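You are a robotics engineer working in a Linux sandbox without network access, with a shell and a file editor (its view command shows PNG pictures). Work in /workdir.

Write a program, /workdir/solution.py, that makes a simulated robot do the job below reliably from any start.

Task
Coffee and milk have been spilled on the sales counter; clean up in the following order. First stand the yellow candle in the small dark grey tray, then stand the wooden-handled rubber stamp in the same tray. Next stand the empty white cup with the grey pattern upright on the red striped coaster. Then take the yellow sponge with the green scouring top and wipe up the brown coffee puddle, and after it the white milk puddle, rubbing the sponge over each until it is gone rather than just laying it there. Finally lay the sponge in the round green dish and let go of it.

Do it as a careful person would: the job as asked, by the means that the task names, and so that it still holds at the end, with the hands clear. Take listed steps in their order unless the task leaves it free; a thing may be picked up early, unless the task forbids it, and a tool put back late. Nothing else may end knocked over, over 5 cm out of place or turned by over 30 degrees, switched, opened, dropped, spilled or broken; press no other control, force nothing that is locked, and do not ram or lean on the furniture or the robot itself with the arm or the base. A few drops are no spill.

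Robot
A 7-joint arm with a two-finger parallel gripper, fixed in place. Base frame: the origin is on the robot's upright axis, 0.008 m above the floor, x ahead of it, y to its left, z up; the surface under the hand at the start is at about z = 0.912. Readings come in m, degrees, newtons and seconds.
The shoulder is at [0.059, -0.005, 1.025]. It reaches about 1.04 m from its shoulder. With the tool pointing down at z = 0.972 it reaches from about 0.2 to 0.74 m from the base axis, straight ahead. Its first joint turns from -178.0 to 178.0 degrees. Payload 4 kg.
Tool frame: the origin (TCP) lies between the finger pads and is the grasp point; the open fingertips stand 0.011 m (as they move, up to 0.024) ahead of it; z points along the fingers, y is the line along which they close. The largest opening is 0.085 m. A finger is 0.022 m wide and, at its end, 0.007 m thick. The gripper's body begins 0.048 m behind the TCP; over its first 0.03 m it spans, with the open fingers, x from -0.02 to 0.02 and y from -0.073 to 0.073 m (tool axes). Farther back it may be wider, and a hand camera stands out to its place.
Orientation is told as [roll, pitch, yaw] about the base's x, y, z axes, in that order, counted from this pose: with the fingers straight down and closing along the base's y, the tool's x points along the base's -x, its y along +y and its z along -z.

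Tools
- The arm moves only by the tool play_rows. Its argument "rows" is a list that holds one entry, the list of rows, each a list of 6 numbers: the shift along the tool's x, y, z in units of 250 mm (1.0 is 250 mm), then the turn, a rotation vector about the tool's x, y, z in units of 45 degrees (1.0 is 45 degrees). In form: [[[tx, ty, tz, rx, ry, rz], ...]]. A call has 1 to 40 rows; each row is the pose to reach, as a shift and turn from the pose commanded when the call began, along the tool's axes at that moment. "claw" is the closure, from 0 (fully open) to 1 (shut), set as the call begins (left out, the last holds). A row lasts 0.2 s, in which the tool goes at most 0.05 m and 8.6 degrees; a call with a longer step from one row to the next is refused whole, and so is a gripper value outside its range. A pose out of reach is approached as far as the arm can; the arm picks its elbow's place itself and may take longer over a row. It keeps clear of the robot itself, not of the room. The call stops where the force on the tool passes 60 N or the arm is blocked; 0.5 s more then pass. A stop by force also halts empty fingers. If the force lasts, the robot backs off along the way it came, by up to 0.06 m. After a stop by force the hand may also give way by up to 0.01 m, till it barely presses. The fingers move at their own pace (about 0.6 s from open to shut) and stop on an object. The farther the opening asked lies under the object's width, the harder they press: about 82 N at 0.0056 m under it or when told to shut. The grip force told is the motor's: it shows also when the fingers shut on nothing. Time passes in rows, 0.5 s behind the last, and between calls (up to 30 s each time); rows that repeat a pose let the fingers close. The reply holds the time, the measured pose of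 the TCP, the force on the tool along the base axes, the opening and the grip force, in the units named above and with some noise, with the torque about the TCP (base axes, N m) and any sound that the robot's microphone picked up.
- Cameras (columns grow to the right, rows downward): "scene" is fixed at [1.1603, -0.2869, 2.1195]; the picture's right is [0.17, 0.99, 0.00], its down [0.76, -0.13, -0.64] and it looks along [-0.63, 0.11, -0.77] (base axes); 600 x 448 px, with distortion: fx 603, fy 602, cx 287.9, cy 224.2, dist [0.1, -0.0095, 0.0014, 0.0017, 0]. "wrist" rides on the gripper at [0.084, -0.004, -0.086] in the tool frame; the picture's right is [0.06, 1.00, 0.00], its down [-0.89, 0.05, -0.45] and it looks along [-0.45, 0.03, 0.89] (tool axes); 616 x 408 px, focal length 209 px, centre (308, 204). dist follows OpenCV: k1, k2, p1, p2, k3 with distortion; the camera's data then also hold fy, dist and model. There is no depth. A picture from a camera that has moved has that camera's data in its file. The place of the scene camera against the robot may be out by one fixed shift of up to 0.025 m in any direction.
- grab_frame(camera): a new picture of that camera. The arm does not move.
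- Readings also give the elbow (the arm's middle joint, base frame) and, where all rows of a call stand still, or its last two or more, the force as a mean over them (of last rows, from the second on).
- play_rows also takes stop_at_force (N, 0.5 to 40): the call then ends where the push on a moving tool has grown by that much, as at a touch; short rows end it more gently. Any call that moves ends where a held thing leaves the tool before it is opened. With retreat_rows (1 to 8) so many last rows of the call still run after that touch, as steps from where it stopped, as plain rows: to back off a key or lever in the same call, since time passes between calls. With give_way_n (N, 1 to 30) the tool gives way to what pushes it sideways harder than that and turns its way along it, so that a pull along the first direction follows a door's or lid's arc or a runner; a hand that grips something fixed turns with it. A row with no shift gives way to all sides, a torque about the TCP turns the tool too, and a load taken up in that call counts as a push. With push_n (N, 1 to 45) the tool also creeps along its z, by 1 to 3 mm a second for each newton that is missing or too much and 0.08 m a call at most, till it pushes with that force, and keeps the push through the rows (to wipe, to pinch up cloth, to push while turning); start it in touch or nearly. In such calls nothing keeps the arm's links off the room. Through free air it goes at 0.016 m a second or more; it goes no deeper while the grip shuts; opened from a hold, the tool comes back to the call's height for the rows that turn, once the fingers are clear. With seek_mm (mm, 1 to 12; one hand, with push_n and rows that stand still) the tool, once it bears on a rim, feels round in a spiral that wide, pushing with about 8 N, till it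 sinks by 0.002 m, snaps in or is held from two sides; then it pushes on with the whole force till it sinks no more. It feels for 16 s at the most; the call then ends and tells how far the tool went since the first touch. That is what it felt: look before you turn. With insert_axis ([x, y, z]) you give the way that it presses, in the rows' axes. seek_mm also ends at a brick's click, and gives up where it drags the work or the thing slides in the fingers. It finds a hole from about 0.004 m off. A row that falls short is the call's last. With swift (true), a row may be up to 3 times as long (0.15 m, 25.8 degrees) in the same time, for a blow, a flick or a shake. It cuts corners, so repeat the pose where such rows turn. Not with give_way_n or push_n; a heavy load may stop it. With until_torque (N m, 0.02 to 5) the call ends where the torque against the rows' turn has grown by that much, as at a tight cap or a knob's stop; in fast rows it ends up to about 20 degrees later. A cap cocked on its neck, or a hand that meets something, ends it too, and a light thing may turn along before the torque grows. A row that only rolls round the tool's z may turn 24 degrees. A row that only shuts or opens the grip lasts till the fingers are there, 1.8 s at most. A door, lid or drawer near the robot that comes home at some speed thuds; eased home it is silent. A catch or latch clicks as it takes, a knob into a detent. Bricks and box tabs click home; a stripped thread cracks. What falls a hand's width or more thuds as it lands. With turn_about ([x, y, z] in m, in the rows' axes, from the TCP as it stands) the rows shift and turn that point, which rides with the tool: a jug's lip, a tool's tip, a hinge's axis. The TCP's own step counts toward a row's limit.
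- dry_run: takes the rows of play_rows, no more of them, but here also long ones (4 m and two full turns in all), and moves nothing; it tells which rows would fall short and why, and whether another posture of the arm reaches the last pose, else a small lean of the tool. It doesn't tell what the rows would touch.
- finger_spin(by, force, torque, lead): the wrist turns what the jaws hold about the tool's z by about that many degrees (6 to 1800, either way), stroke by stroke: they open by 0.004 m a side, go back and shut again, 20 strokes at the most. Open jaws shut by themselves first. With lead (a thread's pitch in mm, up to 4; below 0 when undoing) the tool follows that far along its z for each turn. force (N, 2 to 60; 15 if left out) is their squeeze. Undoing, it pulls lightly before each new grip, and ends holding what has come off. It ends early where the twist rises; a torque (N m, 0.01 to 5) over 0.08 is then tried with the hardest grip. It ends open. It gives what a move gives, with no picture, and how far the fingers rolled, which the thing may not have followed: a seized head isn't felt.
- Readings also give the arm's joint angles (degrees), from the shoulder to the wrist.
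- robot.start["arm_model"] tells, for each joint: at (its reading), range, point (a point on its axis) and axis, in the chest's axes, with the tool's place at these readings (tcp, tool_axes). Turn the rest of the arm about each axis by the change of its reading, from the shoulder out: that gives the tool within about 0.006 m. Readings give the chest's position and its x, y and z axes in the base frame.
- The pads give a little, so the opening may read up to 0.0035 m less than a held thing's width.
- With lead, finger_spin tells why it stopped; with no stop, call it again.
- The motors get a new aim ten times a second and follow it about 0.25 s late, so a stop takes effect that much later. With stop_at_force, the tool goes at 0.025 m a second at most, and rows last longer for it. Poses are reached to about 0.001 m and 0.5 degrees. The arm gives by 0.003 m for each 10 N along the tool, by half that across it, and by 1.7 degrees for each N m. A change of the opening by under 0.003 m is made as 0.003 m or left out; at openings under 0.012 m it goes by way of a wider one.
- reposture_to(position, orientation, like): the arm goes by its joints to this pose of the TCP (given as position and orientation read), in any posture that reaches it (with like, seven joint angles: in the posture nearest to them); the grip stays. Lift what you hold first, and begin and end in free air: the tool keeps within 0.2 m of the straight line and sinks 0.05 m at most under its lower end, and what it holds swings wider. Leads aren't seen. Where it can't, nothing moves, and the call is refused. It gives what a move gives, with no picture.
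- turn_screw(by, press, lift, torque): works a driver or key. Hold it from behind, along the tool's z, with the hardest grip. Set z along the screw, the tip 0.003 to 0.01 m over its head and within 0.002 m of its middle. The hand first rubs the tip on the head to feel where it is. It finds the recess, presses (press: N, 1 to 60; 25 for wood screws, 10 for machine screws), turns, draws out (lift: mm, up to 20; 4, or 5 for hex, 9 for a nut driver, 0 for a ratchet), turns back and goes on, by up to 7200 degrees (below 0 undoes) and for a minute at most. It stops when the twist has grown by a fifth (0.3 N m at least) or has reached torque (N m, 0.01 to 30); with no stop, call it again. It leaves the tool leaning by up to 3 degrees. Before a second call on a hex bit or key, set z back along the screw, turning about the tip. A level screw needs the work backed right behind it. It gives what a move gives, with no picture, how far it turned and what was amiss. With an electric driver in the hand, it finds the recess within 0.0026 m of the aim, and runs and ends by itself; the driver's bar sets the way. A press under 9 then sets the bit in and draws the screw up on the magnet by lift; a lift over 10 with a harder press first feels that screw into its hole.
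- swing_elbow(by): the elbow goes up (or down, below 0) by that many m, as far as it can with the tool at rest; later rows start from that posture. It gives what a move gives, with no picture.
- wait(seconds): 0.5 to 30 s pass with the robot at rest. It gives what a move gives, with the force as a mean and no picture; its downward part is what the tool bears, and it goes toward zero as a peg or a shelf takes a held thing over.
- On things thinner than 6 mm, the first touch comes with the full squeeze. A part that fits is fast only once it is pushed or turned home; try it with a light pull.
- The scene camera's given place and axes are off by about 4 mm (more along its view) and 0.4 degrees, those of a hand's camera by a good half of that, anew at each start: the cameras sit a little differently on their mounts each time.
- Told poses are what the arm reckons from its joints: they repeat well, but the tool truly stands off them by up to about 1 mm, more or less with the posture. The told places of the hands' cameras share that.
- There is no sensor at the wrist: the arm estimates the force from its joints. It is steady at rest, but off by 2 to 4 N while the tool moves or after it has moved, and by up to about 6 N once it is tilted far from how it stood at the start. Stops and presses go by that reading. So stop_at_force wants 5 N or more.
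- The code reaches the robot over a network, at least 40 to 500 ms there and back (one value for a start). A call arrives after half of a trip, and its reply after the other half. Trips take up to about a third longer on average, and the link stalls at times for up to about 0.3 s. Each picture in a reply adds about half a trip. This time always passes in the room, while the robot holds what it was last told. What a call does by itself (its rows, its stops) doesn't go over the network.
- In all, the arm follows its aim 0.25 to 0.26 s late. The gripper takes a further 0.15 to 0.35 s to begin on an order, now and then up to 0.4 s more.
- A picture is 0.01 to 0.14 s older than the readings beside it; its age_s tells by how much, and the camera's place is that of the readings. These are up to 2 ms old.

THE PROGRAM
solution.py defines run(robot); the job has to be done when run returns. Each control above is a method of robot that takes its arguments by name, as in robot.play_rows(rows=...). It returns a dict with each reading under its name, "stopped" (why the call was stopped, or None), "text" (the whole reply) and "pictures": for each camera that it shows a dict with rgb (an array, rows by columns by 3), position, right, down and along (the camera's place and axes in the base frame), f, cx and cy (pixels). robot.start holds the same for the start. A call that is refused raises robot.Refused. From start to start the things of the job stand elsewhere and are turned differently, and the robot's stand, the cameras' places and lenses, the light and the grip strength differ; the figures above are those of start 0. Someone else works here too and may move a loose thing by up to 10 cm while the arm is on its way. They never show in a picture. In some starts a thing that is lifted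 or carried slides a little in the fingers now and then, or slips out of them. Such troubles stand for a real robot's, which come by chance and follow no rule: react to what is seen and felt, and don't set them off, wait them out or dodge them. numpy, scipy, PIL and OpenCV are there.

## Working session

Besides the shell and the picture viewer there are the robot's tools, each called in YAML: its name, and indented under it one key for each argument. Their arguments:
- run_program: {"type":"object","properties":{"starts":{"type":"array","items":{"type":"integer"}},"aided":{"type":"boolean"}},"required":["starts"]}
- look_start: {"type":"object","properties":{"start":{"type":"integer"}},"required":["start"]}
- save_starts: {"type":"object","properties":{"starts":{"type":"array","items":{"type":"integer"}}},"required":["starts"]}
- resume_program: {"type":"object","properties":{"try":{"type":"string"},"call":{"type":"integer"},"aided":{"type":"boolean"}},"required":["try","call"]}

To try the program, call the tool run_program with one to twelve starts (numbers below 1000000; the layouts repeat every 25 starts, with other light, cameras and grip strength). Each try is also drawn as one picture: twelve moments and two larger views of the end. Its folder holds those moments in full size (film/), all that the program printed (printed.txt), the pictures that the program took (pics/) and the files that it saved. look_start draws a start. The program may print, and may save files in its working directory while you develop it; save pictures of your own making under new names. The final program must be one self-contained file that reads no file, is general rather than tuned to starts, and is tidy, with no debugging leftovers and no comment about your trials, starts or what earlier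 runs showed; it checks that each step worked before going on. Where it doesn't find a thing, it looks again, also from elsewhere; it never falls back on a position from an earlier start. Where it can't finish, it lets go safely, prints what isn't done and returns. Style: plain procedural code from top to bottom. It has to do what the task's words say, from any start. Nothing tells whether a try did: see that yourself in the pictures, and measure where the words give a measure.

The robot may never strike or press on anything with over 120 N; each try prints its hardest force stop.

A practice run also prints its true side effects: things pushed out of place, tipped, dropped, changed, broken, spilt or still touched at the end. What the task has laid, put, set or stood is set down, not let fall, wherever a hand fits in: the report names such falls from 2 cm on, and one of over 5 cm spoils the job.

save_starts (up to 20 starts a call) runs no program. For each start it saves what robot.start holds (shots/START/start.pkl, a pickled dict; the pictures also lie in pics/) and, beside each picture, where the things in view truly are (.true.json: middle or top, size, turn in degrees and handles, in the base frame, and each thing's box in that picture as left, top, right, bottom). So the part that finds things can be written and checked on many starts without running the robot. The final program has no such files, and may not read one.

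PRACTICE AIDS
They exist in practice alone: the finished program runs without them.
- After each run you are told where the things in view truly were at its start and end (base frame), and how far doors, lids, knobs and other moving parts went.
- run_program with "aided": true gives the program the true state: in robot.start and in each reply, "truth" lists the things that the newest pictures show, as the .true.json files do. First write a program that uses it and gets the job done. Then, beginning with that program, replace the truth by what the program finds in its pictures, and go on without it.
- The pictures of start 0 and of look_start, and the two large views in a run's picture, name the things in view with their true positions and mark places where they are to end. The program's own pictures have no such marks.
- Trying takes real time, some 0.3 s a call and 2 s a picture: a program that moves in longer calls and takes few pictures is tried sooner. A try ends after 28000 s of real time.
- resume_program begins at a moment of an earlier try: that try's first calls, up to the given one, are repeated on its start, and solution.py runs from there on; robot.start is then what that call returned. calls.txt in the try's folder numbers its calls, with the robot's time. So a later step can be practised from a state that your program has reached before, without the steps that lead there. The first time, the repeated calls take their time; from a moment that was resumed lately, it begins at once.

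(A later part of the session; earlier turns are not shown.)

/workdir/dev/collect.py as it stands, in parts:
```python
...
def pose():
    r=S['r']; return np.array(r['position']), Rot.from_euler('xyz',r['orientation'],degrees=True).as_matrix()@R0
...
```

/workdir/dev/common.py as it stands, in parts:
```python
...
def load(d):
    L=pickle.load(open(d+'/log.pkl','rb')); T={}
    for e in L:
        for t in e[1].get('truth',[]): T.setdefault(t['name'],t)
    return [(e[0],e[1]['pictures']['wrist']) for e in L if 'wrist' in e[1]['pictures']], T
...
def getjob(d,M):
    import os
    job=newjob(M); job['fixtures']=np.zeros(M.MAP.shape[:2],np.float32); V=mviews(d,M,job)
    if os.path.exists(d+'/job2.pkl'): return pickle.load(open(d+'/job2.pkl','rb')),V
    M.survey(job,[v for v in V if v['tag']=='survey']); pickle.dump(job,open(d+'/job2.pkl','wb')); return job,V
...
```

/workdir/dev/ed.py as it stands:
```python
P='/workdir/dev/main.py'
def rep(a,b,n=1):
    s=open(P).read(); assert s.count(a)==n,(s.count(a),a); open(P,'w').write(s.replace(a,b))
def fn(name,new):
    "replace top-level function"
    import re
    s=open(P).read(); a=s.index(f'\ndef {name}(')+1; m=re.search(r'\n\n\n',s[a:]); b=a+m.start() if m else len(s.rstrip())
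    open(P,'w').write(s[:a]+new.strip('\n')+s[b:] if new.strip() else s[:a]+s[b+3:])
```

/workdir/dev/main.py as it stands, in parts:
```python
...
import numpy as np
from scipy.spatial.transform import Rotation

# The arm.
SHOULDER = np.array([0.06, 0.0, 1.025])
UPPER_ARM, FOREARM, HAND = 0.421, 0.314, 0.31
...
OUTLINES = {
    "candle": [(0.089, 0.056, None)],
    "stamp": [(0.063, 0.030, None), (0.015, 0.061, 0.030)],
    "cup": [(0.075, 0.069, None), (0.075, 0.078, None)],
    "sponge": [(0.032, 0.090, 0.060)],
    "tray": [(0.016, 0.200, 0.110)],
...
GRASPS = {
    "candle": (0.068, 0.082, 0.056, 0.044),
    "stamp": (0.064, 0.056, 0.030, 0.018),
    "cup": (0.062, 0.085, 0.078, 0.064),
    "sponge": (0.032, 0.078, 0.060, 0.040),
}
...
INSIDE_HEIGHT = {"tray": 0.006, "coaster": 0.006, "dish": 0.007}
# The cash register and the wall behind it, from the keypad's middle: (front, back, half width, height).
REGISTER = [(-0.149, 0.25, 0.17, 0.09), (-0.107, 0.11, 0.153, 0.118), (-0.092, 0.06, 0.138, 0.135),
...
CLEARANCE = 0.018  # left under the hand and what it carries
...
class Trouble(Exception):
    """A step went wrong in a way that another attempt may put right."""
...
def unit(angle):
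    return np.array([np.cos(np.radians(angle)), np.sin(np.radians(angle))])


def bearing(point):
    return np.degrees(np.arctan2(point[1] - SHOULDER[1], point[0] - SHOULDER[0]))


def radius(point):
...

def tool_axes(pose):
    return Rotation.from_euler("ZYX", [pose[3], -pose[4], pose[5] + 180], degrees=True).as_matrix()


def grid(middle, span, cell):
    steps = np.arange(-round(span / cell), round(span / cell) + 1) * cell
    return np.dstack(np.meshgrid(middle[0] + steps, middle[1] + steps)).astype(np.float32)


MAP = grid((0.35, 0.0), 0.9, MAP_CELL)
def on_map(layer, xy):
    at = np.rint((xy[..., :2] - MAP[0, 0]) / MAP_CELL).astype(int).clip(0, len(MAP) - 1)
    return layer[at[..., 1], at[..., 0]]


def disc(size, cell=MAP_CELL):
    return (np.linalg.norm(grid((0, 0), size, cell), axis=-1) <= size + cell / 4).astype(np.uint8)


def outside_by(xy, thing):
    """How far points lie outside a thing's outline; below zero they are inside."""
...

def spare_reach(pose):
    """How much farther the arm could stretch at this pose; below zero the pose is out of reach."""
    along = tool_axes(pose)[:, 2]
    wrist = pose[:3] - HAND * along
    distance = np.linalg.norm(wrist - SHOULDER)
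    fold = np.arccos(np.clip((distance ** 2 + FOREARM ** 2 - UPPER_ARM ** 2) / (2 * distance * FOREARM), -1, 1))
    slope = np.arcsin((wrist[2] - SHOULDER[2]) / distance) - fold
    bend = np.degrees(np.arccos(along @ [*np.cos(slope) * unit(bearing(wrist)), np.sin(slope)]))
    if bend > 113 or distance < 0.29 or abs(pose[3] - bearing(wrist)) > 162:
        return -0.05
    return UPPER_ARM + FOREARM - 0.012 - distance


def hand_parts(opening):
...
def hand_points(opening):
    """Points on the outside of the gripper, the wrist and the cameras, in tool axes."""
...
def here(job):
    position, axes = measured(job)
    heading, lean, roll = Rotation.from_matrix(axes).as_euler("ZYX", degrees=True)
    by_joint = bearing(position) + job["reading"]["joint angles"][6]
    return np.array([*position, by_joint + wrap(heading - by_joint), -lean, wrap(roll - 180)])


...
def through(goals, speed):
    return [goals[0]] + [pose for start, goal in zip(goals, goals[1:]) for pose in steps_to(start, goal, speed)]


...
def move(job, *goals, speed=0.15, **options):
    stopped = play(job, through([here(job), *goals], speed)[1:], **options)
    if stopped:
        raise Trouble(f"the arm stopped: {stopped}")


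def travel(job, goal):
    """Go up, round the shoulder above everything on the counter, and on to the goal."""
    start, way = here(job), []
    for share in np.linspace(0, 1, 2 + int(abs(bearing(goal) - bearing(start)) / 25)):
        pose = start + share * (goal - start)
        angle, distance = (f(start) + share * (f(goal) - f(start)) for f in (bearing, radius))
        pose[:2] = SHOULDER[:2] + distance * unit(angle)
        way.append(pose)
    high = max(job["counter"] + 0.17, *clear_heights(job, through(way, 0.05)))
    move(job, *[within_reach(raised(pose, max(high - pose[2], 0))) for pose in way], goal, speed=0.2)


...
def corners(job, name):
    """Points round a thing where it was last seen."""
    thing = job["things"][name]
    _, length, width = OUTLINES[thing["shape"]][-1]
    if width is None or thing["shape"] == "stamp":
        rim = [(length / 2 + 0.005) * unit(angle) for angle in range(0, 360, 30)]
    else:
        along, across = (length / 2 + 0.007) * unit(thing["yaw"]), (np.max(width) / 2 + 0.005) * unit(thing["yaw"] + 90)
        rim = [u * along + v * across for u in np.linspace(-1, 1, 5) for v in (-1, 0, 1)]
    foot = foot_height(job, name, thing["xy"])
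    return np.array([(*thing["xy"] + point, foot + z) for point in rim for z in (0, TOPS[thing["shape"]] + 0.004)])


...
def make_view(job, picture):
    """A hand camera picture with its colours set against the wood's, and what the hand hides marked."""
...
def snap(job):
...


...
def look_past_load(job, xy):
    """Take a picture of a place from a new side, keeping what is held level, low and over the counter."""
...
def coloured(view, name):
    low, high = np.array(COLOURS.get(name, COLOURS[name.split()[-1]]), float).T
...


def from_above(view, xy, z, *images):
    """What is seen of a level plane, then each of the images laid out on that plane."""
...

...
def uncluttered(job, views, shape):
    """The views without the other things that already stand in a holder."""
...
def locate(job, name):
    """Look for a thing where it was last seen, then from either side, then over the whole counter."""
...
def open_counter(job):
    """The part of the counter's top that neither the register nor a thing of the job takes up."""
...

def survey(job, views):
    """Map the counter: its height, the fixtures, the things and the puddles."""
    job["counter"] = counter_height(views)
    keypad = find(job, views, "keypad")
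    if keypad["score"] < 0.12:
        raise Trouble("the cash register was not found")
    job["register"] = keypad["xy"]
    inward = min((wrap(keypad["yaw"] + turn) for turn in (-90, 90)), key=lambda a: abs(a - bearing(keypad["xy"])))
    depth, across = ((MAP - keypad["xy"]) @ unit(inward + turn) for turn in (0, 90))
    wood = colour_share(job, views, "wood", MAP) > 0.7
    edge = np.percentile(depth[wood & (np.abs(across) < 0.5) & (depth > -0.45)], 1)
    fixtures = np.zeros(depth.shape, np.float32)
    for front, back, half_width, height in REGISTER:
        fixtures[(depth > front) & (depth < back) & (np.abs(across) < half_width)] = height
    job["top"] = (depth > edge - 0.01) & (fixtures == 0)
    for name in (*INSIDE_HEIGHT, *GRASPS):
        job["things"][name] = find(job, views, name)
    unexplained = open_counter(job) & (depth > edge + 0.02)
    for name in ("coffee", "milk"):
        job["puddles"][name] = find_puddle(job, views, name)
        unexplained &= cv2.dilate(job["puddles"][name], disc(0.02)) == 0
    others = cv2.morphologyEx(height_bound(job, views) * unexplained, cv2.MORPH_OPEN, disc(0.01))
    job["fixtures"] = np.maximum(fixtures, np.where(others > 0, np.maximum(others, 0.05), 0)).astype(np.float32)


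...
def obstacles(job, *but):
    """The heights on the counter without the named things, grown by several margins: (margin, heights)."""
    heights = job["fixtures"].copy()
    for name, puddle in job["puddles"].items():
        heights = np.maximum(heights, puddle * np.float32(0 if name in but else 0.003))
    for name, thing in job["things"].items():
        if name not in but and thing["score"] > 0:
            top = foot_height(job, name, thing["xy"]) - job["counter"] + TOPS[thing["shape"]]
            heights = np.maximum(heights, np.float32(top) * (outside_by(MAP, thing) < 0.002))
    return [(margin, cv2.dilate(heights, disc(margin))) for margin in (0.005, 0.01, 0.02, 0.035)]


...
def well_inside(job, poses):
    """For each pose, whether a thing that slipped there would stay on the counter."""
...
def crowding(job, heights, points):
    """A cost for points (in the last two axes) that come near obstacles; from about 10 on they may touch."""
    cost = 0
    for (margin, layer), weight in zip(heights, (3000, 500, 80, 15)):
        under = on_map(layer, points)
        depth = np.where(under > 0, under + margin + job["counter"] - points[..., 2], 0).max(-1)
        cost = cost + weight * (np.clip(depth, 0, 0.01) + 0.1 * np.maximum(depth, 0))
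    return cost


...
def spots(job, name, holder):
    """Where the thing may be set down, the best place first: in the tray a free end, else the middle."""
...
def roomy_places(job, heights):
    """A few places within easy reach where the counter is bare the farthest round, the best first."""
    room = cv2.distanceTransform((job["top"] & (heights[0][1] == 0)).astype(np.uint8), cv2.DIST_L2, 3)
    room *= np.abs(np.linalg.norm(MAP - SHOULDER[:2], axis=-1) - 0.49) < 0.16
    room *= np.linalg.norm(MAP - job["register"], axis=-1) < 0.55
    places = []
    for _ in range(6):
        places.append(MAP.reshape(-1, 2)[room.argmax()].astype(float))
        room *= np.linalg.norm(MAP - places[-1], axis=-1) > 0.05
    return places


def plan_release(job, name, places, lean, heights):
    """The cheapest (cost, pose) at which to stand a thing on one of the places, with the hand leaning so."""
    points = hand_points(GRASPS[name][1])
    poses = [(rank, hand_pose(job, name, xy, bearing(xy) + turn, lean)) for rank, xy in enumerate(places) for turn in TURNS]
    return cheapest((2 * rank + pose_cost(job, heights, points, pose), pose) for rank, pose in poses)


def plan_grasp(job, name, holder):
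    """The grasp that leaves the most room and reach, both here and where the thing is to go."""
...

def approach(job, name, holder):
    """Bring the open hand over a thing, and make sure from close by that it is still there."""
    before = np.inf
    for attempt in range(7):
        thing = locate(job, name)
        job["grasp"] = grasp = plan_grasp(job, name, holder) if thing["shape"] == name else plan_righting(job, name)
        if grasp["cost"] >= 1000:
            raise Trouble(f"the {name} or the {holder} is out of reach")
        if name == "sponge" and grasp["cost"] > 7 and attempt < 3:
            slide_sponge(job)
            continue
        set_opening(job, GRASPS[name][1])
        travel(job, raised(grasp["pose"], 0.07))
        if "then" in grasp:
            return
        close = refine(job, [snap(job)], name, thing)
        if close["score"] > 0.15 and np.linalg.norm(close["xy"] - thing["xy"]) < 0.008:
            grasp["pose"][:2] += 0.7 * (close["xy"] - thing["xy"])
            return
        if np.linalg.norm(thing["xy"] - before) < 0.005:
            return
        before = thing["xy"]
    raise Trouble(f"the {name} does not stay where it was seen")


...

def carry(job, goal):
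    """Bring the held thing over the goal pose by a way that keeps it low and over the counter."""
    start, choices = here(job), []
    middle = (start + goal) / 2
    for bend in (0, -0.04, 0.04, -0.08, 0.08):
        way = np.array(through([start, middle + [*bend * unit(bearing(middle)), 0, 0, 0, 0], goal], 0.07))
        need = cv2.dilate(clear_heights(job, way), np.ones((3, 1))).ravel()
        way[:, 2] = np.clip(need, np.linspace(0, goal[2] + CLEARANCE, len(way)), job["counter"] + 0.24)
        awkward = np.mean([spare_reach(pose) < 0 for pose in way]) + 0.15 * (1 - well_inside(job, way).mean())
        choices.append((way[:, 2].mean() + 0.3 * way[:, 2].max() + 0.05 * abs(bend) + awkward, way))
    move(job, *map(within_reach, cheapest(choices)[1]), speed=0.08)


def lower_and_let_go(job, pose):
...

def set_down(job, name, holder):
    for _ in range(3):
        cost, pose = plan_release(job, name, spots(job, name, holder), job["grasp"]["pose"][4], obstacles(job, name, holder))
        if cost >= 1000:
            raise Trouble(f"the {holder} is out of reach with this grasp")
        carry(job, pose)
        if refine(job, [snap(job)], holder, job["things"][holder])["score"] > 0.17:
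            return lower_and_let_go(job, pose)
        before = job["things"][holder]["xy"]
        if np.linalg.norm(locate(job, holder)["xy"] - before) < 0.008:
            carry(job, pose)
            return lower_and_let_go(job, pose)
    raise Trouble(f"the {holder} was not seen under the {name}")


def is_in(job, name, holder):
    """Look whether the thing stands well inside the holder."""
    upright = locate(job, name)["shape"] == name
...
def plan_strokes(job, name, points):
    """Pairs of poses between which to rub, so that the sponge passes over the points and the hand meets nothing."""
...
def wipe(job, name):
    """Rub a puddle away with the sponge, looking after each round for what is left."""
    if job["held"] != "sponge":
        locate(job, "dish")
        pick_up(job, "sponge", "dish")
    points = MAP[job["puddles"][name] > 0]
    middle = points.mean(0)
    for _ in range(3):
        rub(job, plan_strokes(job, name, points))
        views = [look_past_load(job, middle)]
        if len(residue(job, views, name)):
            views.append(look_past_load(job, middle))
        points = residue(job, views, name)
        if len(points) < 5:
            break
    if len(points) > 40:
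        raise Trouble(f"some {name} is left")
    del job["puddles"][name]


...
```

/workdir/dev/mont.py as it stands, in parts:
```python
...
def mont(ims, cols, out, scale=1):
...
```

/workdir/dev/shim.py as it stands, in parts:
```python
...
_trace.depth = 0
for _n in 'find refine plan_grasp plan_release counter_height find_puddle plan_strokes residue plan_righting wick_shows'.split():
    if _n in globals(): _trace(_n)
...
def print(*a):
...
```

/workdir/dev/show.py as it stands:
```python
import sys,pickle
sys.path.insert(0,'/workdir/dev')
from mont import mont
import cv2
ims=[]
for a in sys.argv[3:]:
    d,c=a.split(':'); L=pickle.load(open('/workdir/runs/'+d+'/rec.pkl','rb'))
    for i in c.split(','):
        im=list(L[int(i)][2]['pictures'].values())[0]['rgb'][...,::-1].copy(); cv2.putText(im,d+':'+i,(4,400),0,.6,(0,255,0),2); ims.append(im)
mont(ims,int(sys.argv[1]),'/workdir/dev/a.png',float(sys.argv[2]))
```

View /workdir/dev/a.png

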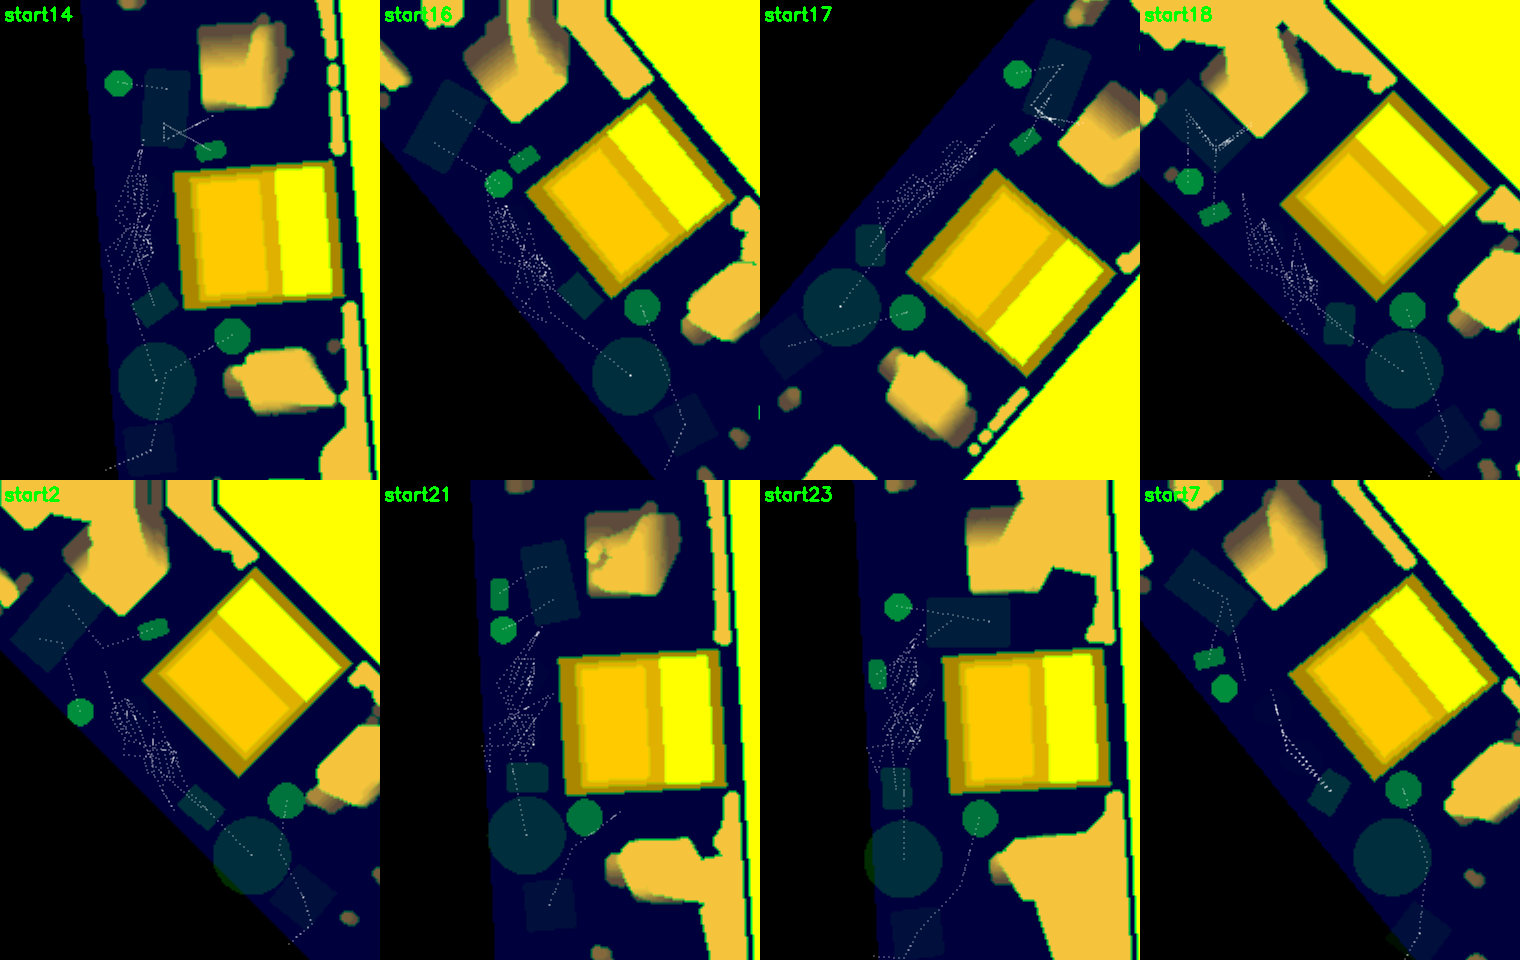

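```bash
cd /workdir && a=""; for s in 2 7 14 16 17 18 21 23; do echo $s $(grep -B1 -E "refine (tray|coaster|dish)" runs/017_start$s/trace.txt | grep -v '^--' | sed 's/ grab.*//; s/refine \([a-z]*\).*score=/\1 /; s/}/;/'); done; for s in 14 17 18; do c=$(grep -B1 -E "refine (tray|coaster|dish)" runs/017_start$s/trace.txt | grep grab | cut -d' ' -f1 | tr '\n' ',' | sed 's/,$//'); a="$a 017_start$s:$c"; done; python3 dev/show.py 4 0.7 $a; sed -n '/stamp in the tray/,/cup on the/p' runs/017_start21/trace.txt | head -16 | cut -c1-150
```

```text
2 42 tray 0.398; 61 tray 0.217; 80 coaster 0.081; 158 dish 0.376;
7 48 tray 0.268; 67 tray 0.181; 86 coaster 0.045;
14 41 tray 0.347; 61 tray 0.155; 83 coaster 0.084; 162 dish 0.365;
16 42 tray 0.401; 61 tray 0.255; 80 coaster 0.013; 166 dish 0.326;
17 42 tray 0.044; 64 tray 0.072; 86 coaster 0.196; 157 dish 0.366;
18 42 tray 0.105; 46 tray 0.039; 68 tray 0.300; 87 coaster 0.163; 165 dish 0.362;
21 41 tray 0.471; 60 tray 0.213; 86 coaster 0.186; 171 dish 0.399;
23 41 tray 0.329; 60 tray 0.278; 79 coaster 0.121; 157 dish 0.383;
PRINT Done: stand the stamp in the tray.
69 play {} t172.7 [0.38,0.384,1.142] [0,29,-130] F[-1.3,0.3,0.8] w0.0564 g0.1  
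70 grab {camera=wrist}
   find coaster -> {shape=coaster xy=[0.466, 0.484] yaw=84.500 scale=1.000 score=0.600}
71 play {} t175.4 [0.449,0.208,1.146] [0,26,-152] F[-0.4,-2.4,1.6] w0.0564 g0.1  
72 grab {camera=wrist}
   find cup -> {shape=cup xy=[0.554, 0.264] yaw=0.000 scale=1.000 score=0.551}
   plan_grasp cup coaster -> {cost=0.960 pose=[0.554, 0.264, 0.988, 88.11, 10.0, 0.0]}
73 play {claw=0.000} t177.9 [0.449,0.209,1.146] [0,26,-152] F[-0.4,-2.5,1.5] w0.0852 g0.0  
74 play {} t180.8 [0.554,0.264,1.058] [0,10,-92] F[-0.9,0.4,-0.1] w0.0852 g0.1  
75 grab {camera=wrist}
   refine cup -> {shape=cup xy=[0.548, 0.255] yaw=0.000 scale=1.000 score=0.011}
76 play {} t184.0 [0.448,0.208,1.147] [0,26,-152] F[-1.5,-1.3,2.1] w0.0852 g0.0  
77 grab {camera=wrist}
   find cup -> {shape=cup xy=[0.641, 0.251] yaw=0.000 scale=1.000 score=0.526}
78 play {} t185.9 [0.416,0.269,1.148] [0,26,-152] F[-0.2,-1.5,0.0] w0.0852 g0.1  
```

View /workdir/dev/a.png

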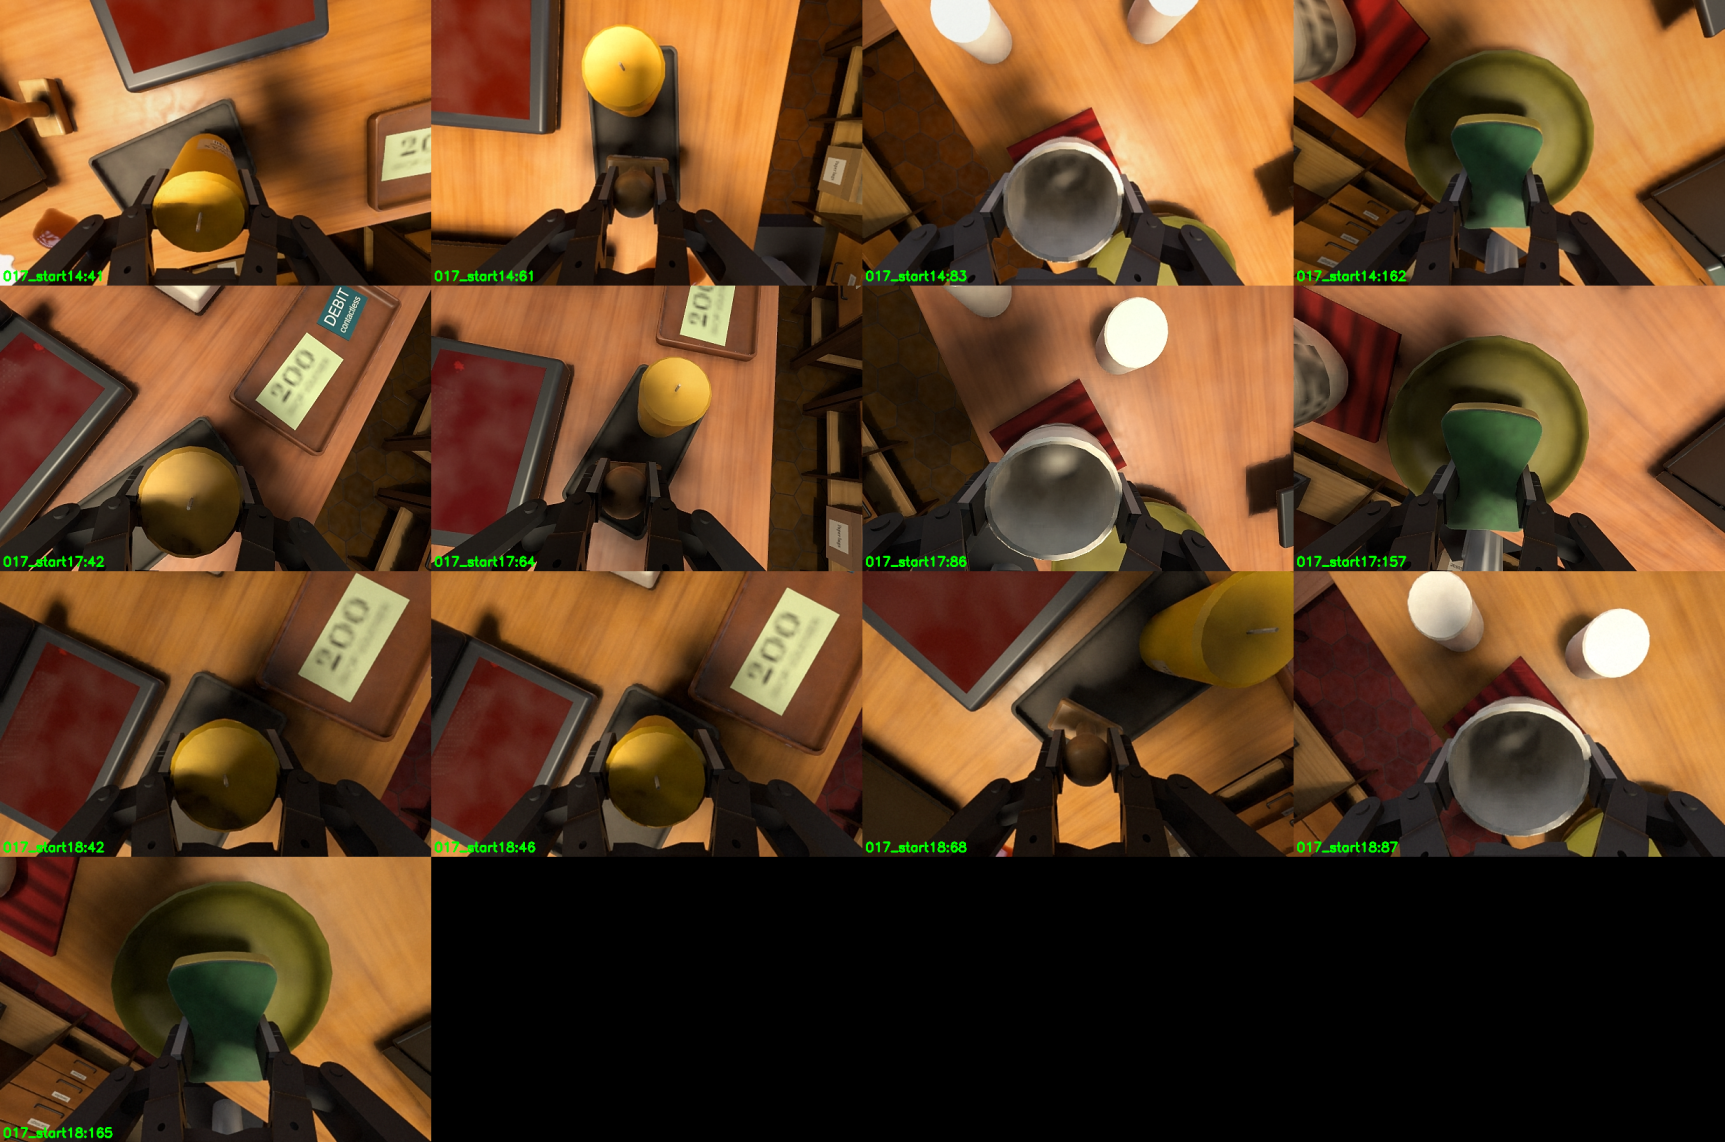

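```bash
cd /workdir/dev && python3 - <<'E'
from ed import *
rep('''def survey(job, views):''','''def misfit(job, view, holder):
    """The area on which the view shows bare wood inside the holder's last outline, or its colour outside."""
    place = job["things"][holder]
    xy = grid(place["xy"], 0.16, 0.002)
    seen, wood, own = from_above(uncluttered(job, [view], holder)[0], xy, job["counter"] + OUTLINES[holder][0][0],
                                 coloured(view, "wood"), coloured(view, holder))
    distance = outside_by(xy, place)
    beside = (distance > 0.015) & (distance < 0.06) & on_map(open_counter(job) & (job["fixtures"] == 0), xy)
    wrong = cv2.morphologyEx(seen * np.where(distance < -0.005, wood * (1 - own), own * (1 - wood) * beside), cv2.MORPH_OPEN, np.ones((4, 4)))
    return wrong.sum() * 0.002 ** 2


def survey(job, views):''')
E
cat > t16.py <<'E'
from common import *
import main as M, re, copy
def held_states(d):
    job,V=getjob(d,M); L=pickle.load(open(d+'/rec.pkl','rb')); T=open(d+'/trace.txt').read()
    hov={int(c):h for c,h in re.findall(r'\n(\d+) grab[^\n]*\n   refine (tray|coaster|dish)',T)}
    order=iter(['candle','stamp','cup']+['sponge']*9)
    for i,(n,k,r) in enumerate(L):
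        if isinstance(r,dict) and 'position' in r: job['reading']=r
        if 'claw' in k:
            if job['held']: job['things'][job['held']]['xy']=np.array(r['position'][:2]); job['held']=None
            if r['grip_force']>1.5 and r['grip_width']>.005:
                name=next(order); pose=M.here(job); job['things'][name]['xy']=pose[:2]
                job['grasp']={'pose':pose,'corners':(M.corners(job,name)-pose[:3])@M.tool_axes([*pose[:5],0])}; job['held']=name; job['g']=r
        if i in hov: yield i,job,hov[i],M.make_view(job,r['pictures']['wrist'])
if __name__=='__main__':
  for d in sorted(glob.glob(f'/workdir/runs/017_*')):
    for i,job,h,v in held_states(d):
        xy=job['things'][h]['xy']; out=[]
        for dist in (0,.02,.04,.08):
            o=[]
            for a in range(0,360,45):
                job['things'][h]['xy']=xy+dist*M.unit(a); o.append(M.misfit(job,v,h)*1e4)
            out.append(f'{min(o):.1f}/{np.median(o):.0f}')
        job['things'][h]['xy']=xy; print(d[-7:],i,h,out)
E
python3 t16.py
```

```text
start14 41 tray ['0.0/0', '0.0/5', '9.8/28', '17.3/50']
start14 61 tray ['0.0/0', '0.0/5', '0.0/26', '4.7/63']
start14 83 coaster ['0.0/0', '0.0/1', '4.9/9', '1.4/24']
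start14 162 dish ['0.0/0', '0.0/6', '20.3/35', '37.5/53']
start16 42 tray ['0.0/0', '0.0/4', '9.3/30', '32.4/86']
start16 61 tray ['0.0/0', '0.0/3', '11.4/23', '7.9/48']
start16 80 coaster ['0.0/0', '0.0/0', '0.3/2', '0.0/22']
start16 166 dish ['0.0/0', '0.0/4', '16.5/34', '35.6/55']
start17 42 tray ['0.0/0', '0.0/0', '0.0/4', '0.2/13']
start17 64 tray ['0.0/0', '0.0/5', '4.9/23', '15.2/47']
start17 86 coaster ['0.0/0', '0.0/0', '3.4/10', '3.5/15']
start17 157 dish ['0.0/0', '0.0/5', '15.7/30', '37.1/55']
start18 42 tray ['0.0/0', '0.0/2', '5.7/12', '7.0/19']
start18 46 tray ['0.2/0', '0.0/1', '1.7/7', '0.0/7']
start18 68 tray ['1.1/1', '0.0/6', '3.3/26', '9.7/38']
start18 87 coaster ['0.0/0', '0.0/0', '0.1/9', '2.6/16']
start18 165 dish ['0.0/0', '0.0/5', '18.9/35', '40.5/50']
_start2 42 tray ['0.0/0', '0.0/2', '1.0/38', '3.3/104']
_start2 61 tray ['0.0/0', '0.0/2', '5.0/20', '7.3/19']
_start2 80 coaster ['0.0/0', '0.0/0', '3.7/9', '0.0/19']
_start2 158 dish ['0.0/0', '0.0/6', '13.4/37', '33.9/43']
start21 41 tray ['0.0/0', '0.5/6', '28.0/43', '57.6/93']
start21 60 tray ['0.0/0', '0.0/3', '4.7/20', '10.2/41']
start21 86 coaster ['0.0/0', '0.0/2', '5.4/12', '2.1/22']
start21 171 dish ['0.0/0', '0.0/13', '27.8/47', '39.7/75']
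start23 41 tray ['0.0/0', '0.0/4', '17.9/33', '13.7/66']
start23 60 tray ['0.0/0', '0.0/5', '0.0/10', '0.0/21']
start23 79 coaster ['0.0/0', '0.0/1', '4.2/8', '2.4/18']
start23 157 dish ['0.0/0', '0.0/3', '19.6/39', '37.6/43']
_start7 48 tray ['6.9/7', '0.7/13', '10.8/38', '12.3/32']
_start7 67 tray ['0.0/0', '0.0/4', '0.0/28', '11.4/57']
_start7 86 coaster ['0.0/0', '0.0/0', '2.3/5', '0.0/11']
```

```bash
cd /workdir/dev && python3 - <<'E'
from ed import *
rep('''from scipy.spatial.transform import Rotation
''','''from scipy.sparse import coo_matrix
from scipy.sparse.csgraph import dijkstra
from scipy.spatial import cKDTree
from scipy.spatial.transform import Rotation
''')
fn('bearing','''
def bearing(point):
    return np.degrees(np.arctan2(point[..., 1] - SHOULDER[1], point[..., 0] - SHOULDER[0]))
''')
fn('tool_axes','''
def tool_axes(pose):
    return Rotation.from_euler("ZYX", np.asarray(pose)[..., 3:] * (1, -1, 1) + (0, 0, 180), degrees=True).as_matrix()
''')
fn('spare_reach','''
def spare_reach(pose):
    """How much farther the arm could stretch at a pose, or at each of several; below zero it is out of reach."""
    along = tool_axes(pose)[..., 2]
    wrist = pose[..., :3] - HAND * along
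    distance = np.linalg.norm(wrist - SHOULDER, axis=-1)
    fold = np.arccos(np.clip((distance ** 2 + FOREARM ** 2 - UPPER_ARM ** 2) / (2 * distance * FOREARM), -1, 1))
    slope = np.arcsin((wrist[..., 2] - SHOULDER[2]) / distance) - fold
    forearm = np.stack([*np.cos(slope) * unit(bearing(wrist)), np.sin(slope)], -1)
    bend = np.degrees(np.arccos((along * forearm).sum(-1).clip(-1, 1)))
    at_limit = (bend > 113) | (distance < 0.29) | (np.abs(pose[..., 3] - bearing(wrist)) > 162)
    return np.where(at_limit, -0.05, UPPER_ARM + FOREARM - 0.012 - distance)
''')
rep('''    """The heights on the counter without the named things, grown by several margins: (margin, heights)."""''','''    """The heights on the counter without the named things, for each of several margins by which they are widened."""''')
rep('return [(margin, cv2.dilate(heights, disc(margin))) for margin in (0.005, 0.01, 0.02, 0.035)]','return {margin: cv2.dilate(heights, disc(margin)) for margin in (0.005, 0.01, 0.02, 0.035)}')
rep('zip(heights, (3000','zip(heights.items(), (3000')
rep('heights[0][1] == 0','heights[0.005] == 0')
fn('clear_heights','''
def clear_heights(job, poses, margin=0.01):
    """For each pose, the lowest height at which the hand and what it holds stay clear of what is under them."""
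    poses, layer = np.array(poses), obstacles(job, job["held"])[margin]
    axes, need = tool_axes(poses), -np.inf
    for point in [*hand_points(job["reading"]["grip_width"]), *(job["grasp"]["corners"] if job["held"] else [])]:
        offset = axes @ point
        need = np.maximum(need, on_map(layer, poses[:, :3] + offset) - offset[:, 2])
    return job["counter"] + CLEARANCE + need
''')
rep('(length / 2 + 0.005) * unit(angle)','(length / 2 + 0.004) * unit(angle)')
rep('(length / 2 + 0.007) * unit(thing["yaw"]), (np.max(width) / 2 + 0.005) * unit(thing["yaw"] + 90)','(length / 2 + 0.002) * unit(thing["yaw"]), (np.max(width) / 2 + 0.002) * unit(thing["yaw"] + 90)')
rep('''def plan_release(''','''def plan_way(job, start, goal):
    """Poses from start to goal that go round what is high, turn where there is room and keep over the counter."""
    places = grid((start + goal) / 2, np.abs(goal - start)[:2].max() / 2 + 0.1, 0.0125)
    turns = np.linspace(start[2:], goal[2:], 2 + int(np.abs(goal - start)[3:].max() / 15))
    index = np.indices((len(turns), *places.shape[:2])).reshape(3, -1).T
    poses = np.hstack([places[index[:, 1], index[:, 2]], turns[index[:, 0]]])
    toll = 1 + 5.0 * (well_inside(job, poses) == 0)
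    for margin, scale in ((0.005, 0.02), (0.02, 0.05)):
        poses[:, 2] = clear_heights(job, poses, margin)
        toll += ((poses[:, 2] - poses[:, 2].min()) / scale) ** 2 + 100 * (spare_reach(poses) < 0)
    a, b = cKDTree(index).query_pairs(1.8, output_type="ndarray").T
    costs = (toll[a] + toll[b]) * np.linalg.norm(index[a] - index[b], axis=1)
    first, last = (np.linalg.norm((poses - end) * (1, 1, 0, 1, 1, 1), axis=1).argmin() for end in (start, goal))
    onward = dijkstra(coo_matrix((costs, (a, b)), (len(poses),) * 2), False, last, return_predecessors=True)[1]
    nodes = [first]
    while nodes[-1] != last:
        nodes.append(onward[nodes[-1]])
    way = np.array([start, *poses[nodes[1:-1]], goal])
    return np.array(through([start, *(way[:-2] + way[1:-1] + way[2:]) / 3, goal], 0.09))


def plan_release(''')
fn('carry','''
def carry(job, goal):
    """Bring the held thing over the goal pose, never higher than it has to be."""
    way = plan_way(job, here(job), goal)
    need = cv2.dilate(clear_heights(job, way, 0.005), np.ones((5, 1))).ravel()
    way[:, 2] = np.clip(need, np.linspace(0, goal[2] + CLEARANCE, len(way)), job["counter"] + 0.24)
    move(job, *map(within_reach, way), speed=0.09)
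''')
fn('set_down','''
def set_down(job, name, holder):
    """Carry the held thing over its holder, see that the holder is still there, and set the thing down."""
    for _ in range(3):
        heights, before = obstacles(job, name, holder), job["things"][holder]["xy"]
        cost, pose = plan_release(job, name, spots(job, name, holder), job["grasp"]["pose"][4], heights)
        if cost >= 1000:
            raise Trouble(f"the {holder} is out of reach with this grasp")
        carry(job, pose)
        if misfit(job, snap(job), holder) > 0.0002:
            if np.linalg.norm(locate(job, holder)["xy"] - before) > 0.008:
                continue
            carry(job, pose)
        lower_and_let_go(job, pose)
        return
    raise Trouble(f"the {holder} does not stay where it was seen")
''')
E
cat > t17.py <<'E'
from common import *
import main as M, time, re
ims=[]
for d in sorted(glob.glob(f'/workdir/runs/017_*')):
    job,V=getjob(d,M); f=job['fixtures']; h=M.obstacles(job)[.005]
    im=cv2.resize(np.dstack([job['top']*60,h*1500,f*1900]).clip(0,255).astype(np.uint8),None,fx=2,fy=2,interpolation=0); out=[]
    def mv(job,*way,**k):
        way=np.array(way); out.append(f"{job['held']} n{len(M.through(list(way),.09))} max{(way[:,2].max()-job['grasp']['pose'][2])*1000:.0f} t{time.time()-t0:.1f}"); job['p']=way[-1]
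        for q in way: u=((q[:2]-M.MAP[0,0])/.0025+.5).astype(int); im[u[1],u[0]]=255
    M.move=mv; M.here=lambda job: job['p'].copy(); M.snap=lambda job: None
    for name,holder in (('candle','tray'),('stamp','tray'),('cup','coaster'),('sponge','dish')):
        job['grasp']=M.plan_grasp(job,name,holder); job['p']=pose=job['grasp']['pose']; job['reading']['grip_width']=M.GRASPS[name][2 if name!='sponge' else 3]
        job['grasp']['corners']=(M.corners(job,name)-pose[:3])@M.tool_axes([*pose[:5],0]); job['held']=name
        if name=='sponge':
            for pn in ('coffee','milk'):
                P=M.MAP[job['puddles'][pn]>0]; S=M.plan_strokes(job,pn,P); t0=time.time(); M.carry(job,S[0][0]); t0=time.time(); M.look_past_load(job,P.mean(0))
        g=M.plan_release(job,name,M.spots(job,name,holder),pose[4],M.obstacles(job,name,holder))[1]; t0=time.time(); M.carry(job,g); job['held']=None; job['things'][name]['xy']=g[:2]
    print(d[-7:],'; '.join(out).replace('sponge','sp'))
    c=((job['register']*.8-M.MAP[0,0])/.0025).astype(int)
    im=cv2.getRectSubPix(im,(380,480),(float(c[0]),float(c[1]))); cv2.putText(im,d.split('_')[-1],(4,20),0,.6,(0,255,0),2); ims.append(im)
mont(ims,4,'/workdir/dev/a.png',1)
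E
python3 t17.py
```

```text
start14 candle n16 max38 t0.2; stamp n17 max38 t0.1; cup n41 max49 t0.2; sp n51 max21 t1.5; sp n14 max21 t0.2; sp n5 max21 t0.1; sp n22 max21 t0.3; sp n26 max49 t0.3
start16 candle n20 max38 t0.2; stamp n22 max38 t0.2; cup n37 max49 t0.5; sp n43 max33 t0.7; sp n9 max21 t0.1; sp n21 max21 t0.2; sp n22 max21 t0.3; sp n24 max49 t0.2
start17 candle n15 max38 t0.1; stamp n14 max38 t0.1; cup n35 max49 t0.1; sp n39 max21 t0.8; sp n8 max21 t0.1; sp n18 max21 t0.1; sp n12 max21 t0.1; sp n37 max49 t0.5
start18 candle n20 max68 t0.1; stamp n18 max38 t0.1; cup n38 max49 t0.2; sp n45 max21 t1.1; sp n9 max21 t0.1; sp n23 max21 t0.2; sp n20 max21 t0.2; sp n22 max49 t0.2
_start2 candle n20 max38 t0.1; stamp n26 max38 t0.3; cup n32 max68 t0.2; sp n41 max21 t1.0; sp n9 max21 t0.1; sp n21 max21 t0.2; sp n21 max21 t0.3; sp n22 max49 t0.2
start21 candle n22 max38 t0.1; stamp n15 max38 t0.1; cup n28 max49 t0.2; sp n39 max23 t0.6; sp n12 max21 t0.1; sp n9 max21 t0.1; sp n25 max21 t0.4; sp n37 max49 t0.4
start23 candle n24 max38 t0.2; stamp n24 max38 t0.2; cup n28 max28 t0.2; sp n42 max21 t1.0; sp n11 max21 t0.2; sp n8 max21 t0.1; sp n20 max21 t0.3; sp n26 max49 t0.3
_start7 candle n28 max38 t0.1; stamp n16 max38 t0.1; cup n37 max49 t0.2; sp n34 max21 t0.6; sp n10 max21 t0.1; sp n25 max21 t0.2; sp n19 max21 t0.3; sp n25 max49 t0.2
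```

View /workdir/dev/a.png

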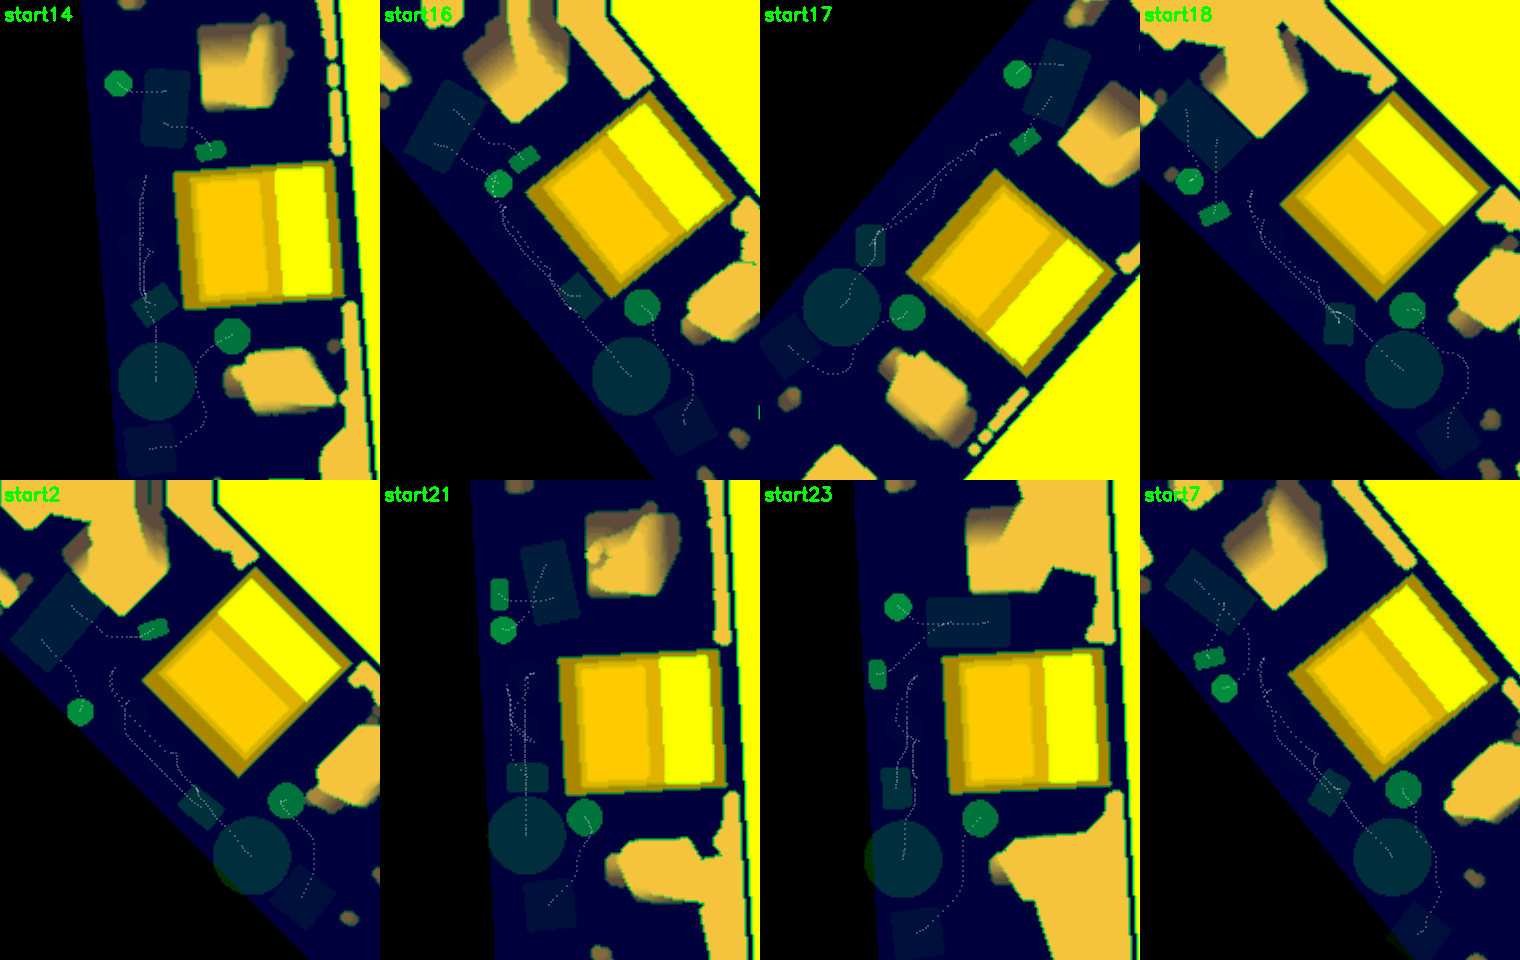

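```bash
cd /workdir/dev && python3 - <<'E'
from ed import *
rep('''def approach(job''','''def look_about(job, name, holder):
    """See again where the holder stands, and the other things near it or near the thing that is to go there."""
    ends = np.array([job["things"][end]["xy"] for end in (name, holder)])
    for other, thing in list(job["things"].items()):
        if other != name and np.linalg.norm(ends - thing["xy"], axis=1).min() < 0.2:
            locate(job, other)


def approach(job''')
rep('''        locate(job, holder)
        pick_up_upright''','''        look_about(job, name, holder)
        pick_up_upright''')
rep('''        locate(job, "dish")
''','''        look_about(job, "sponge", "dish")
''')
s=open('shim.py').read()
s=s.replace("plan_righting wick_shows","plan_righting wick_shows misfit")
open('shim.py','w').write(s)
E
cat > inject.py <<'E'

_carry=carry; _left={'candle':1,'stamp':1,'cup':1,'sponge':2}; _rng=[]
def carry(job,goal):
    if not _rng: _rng.append(np.random.default_rng(int(job['counter']*1e5)))
    n=job['held']
    if _left[n]==0 or (n=='sponge' and _rng[0].random()<.5): return _carry(job,goal)
    _left[n]-=1; g=globals(); real=g['move']
    def mv(job,*way,**k):
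        j=int(_rng[0].integers(3,max(len(way)-3,4))); real(job,*way[:j],**k)
        print('inject',n,j,len(way),np.round(here(job),3))
        real(job,*way[j:j+3],**k,claw=0.0); real(job,here(job)); real(job,here(job))
    g['move']=mv
    try: _carry(job,goal)
    finally: g['move']=real
E
cat main.py inject.py shim.py > ../solution.py
```

```text
(no output)
```

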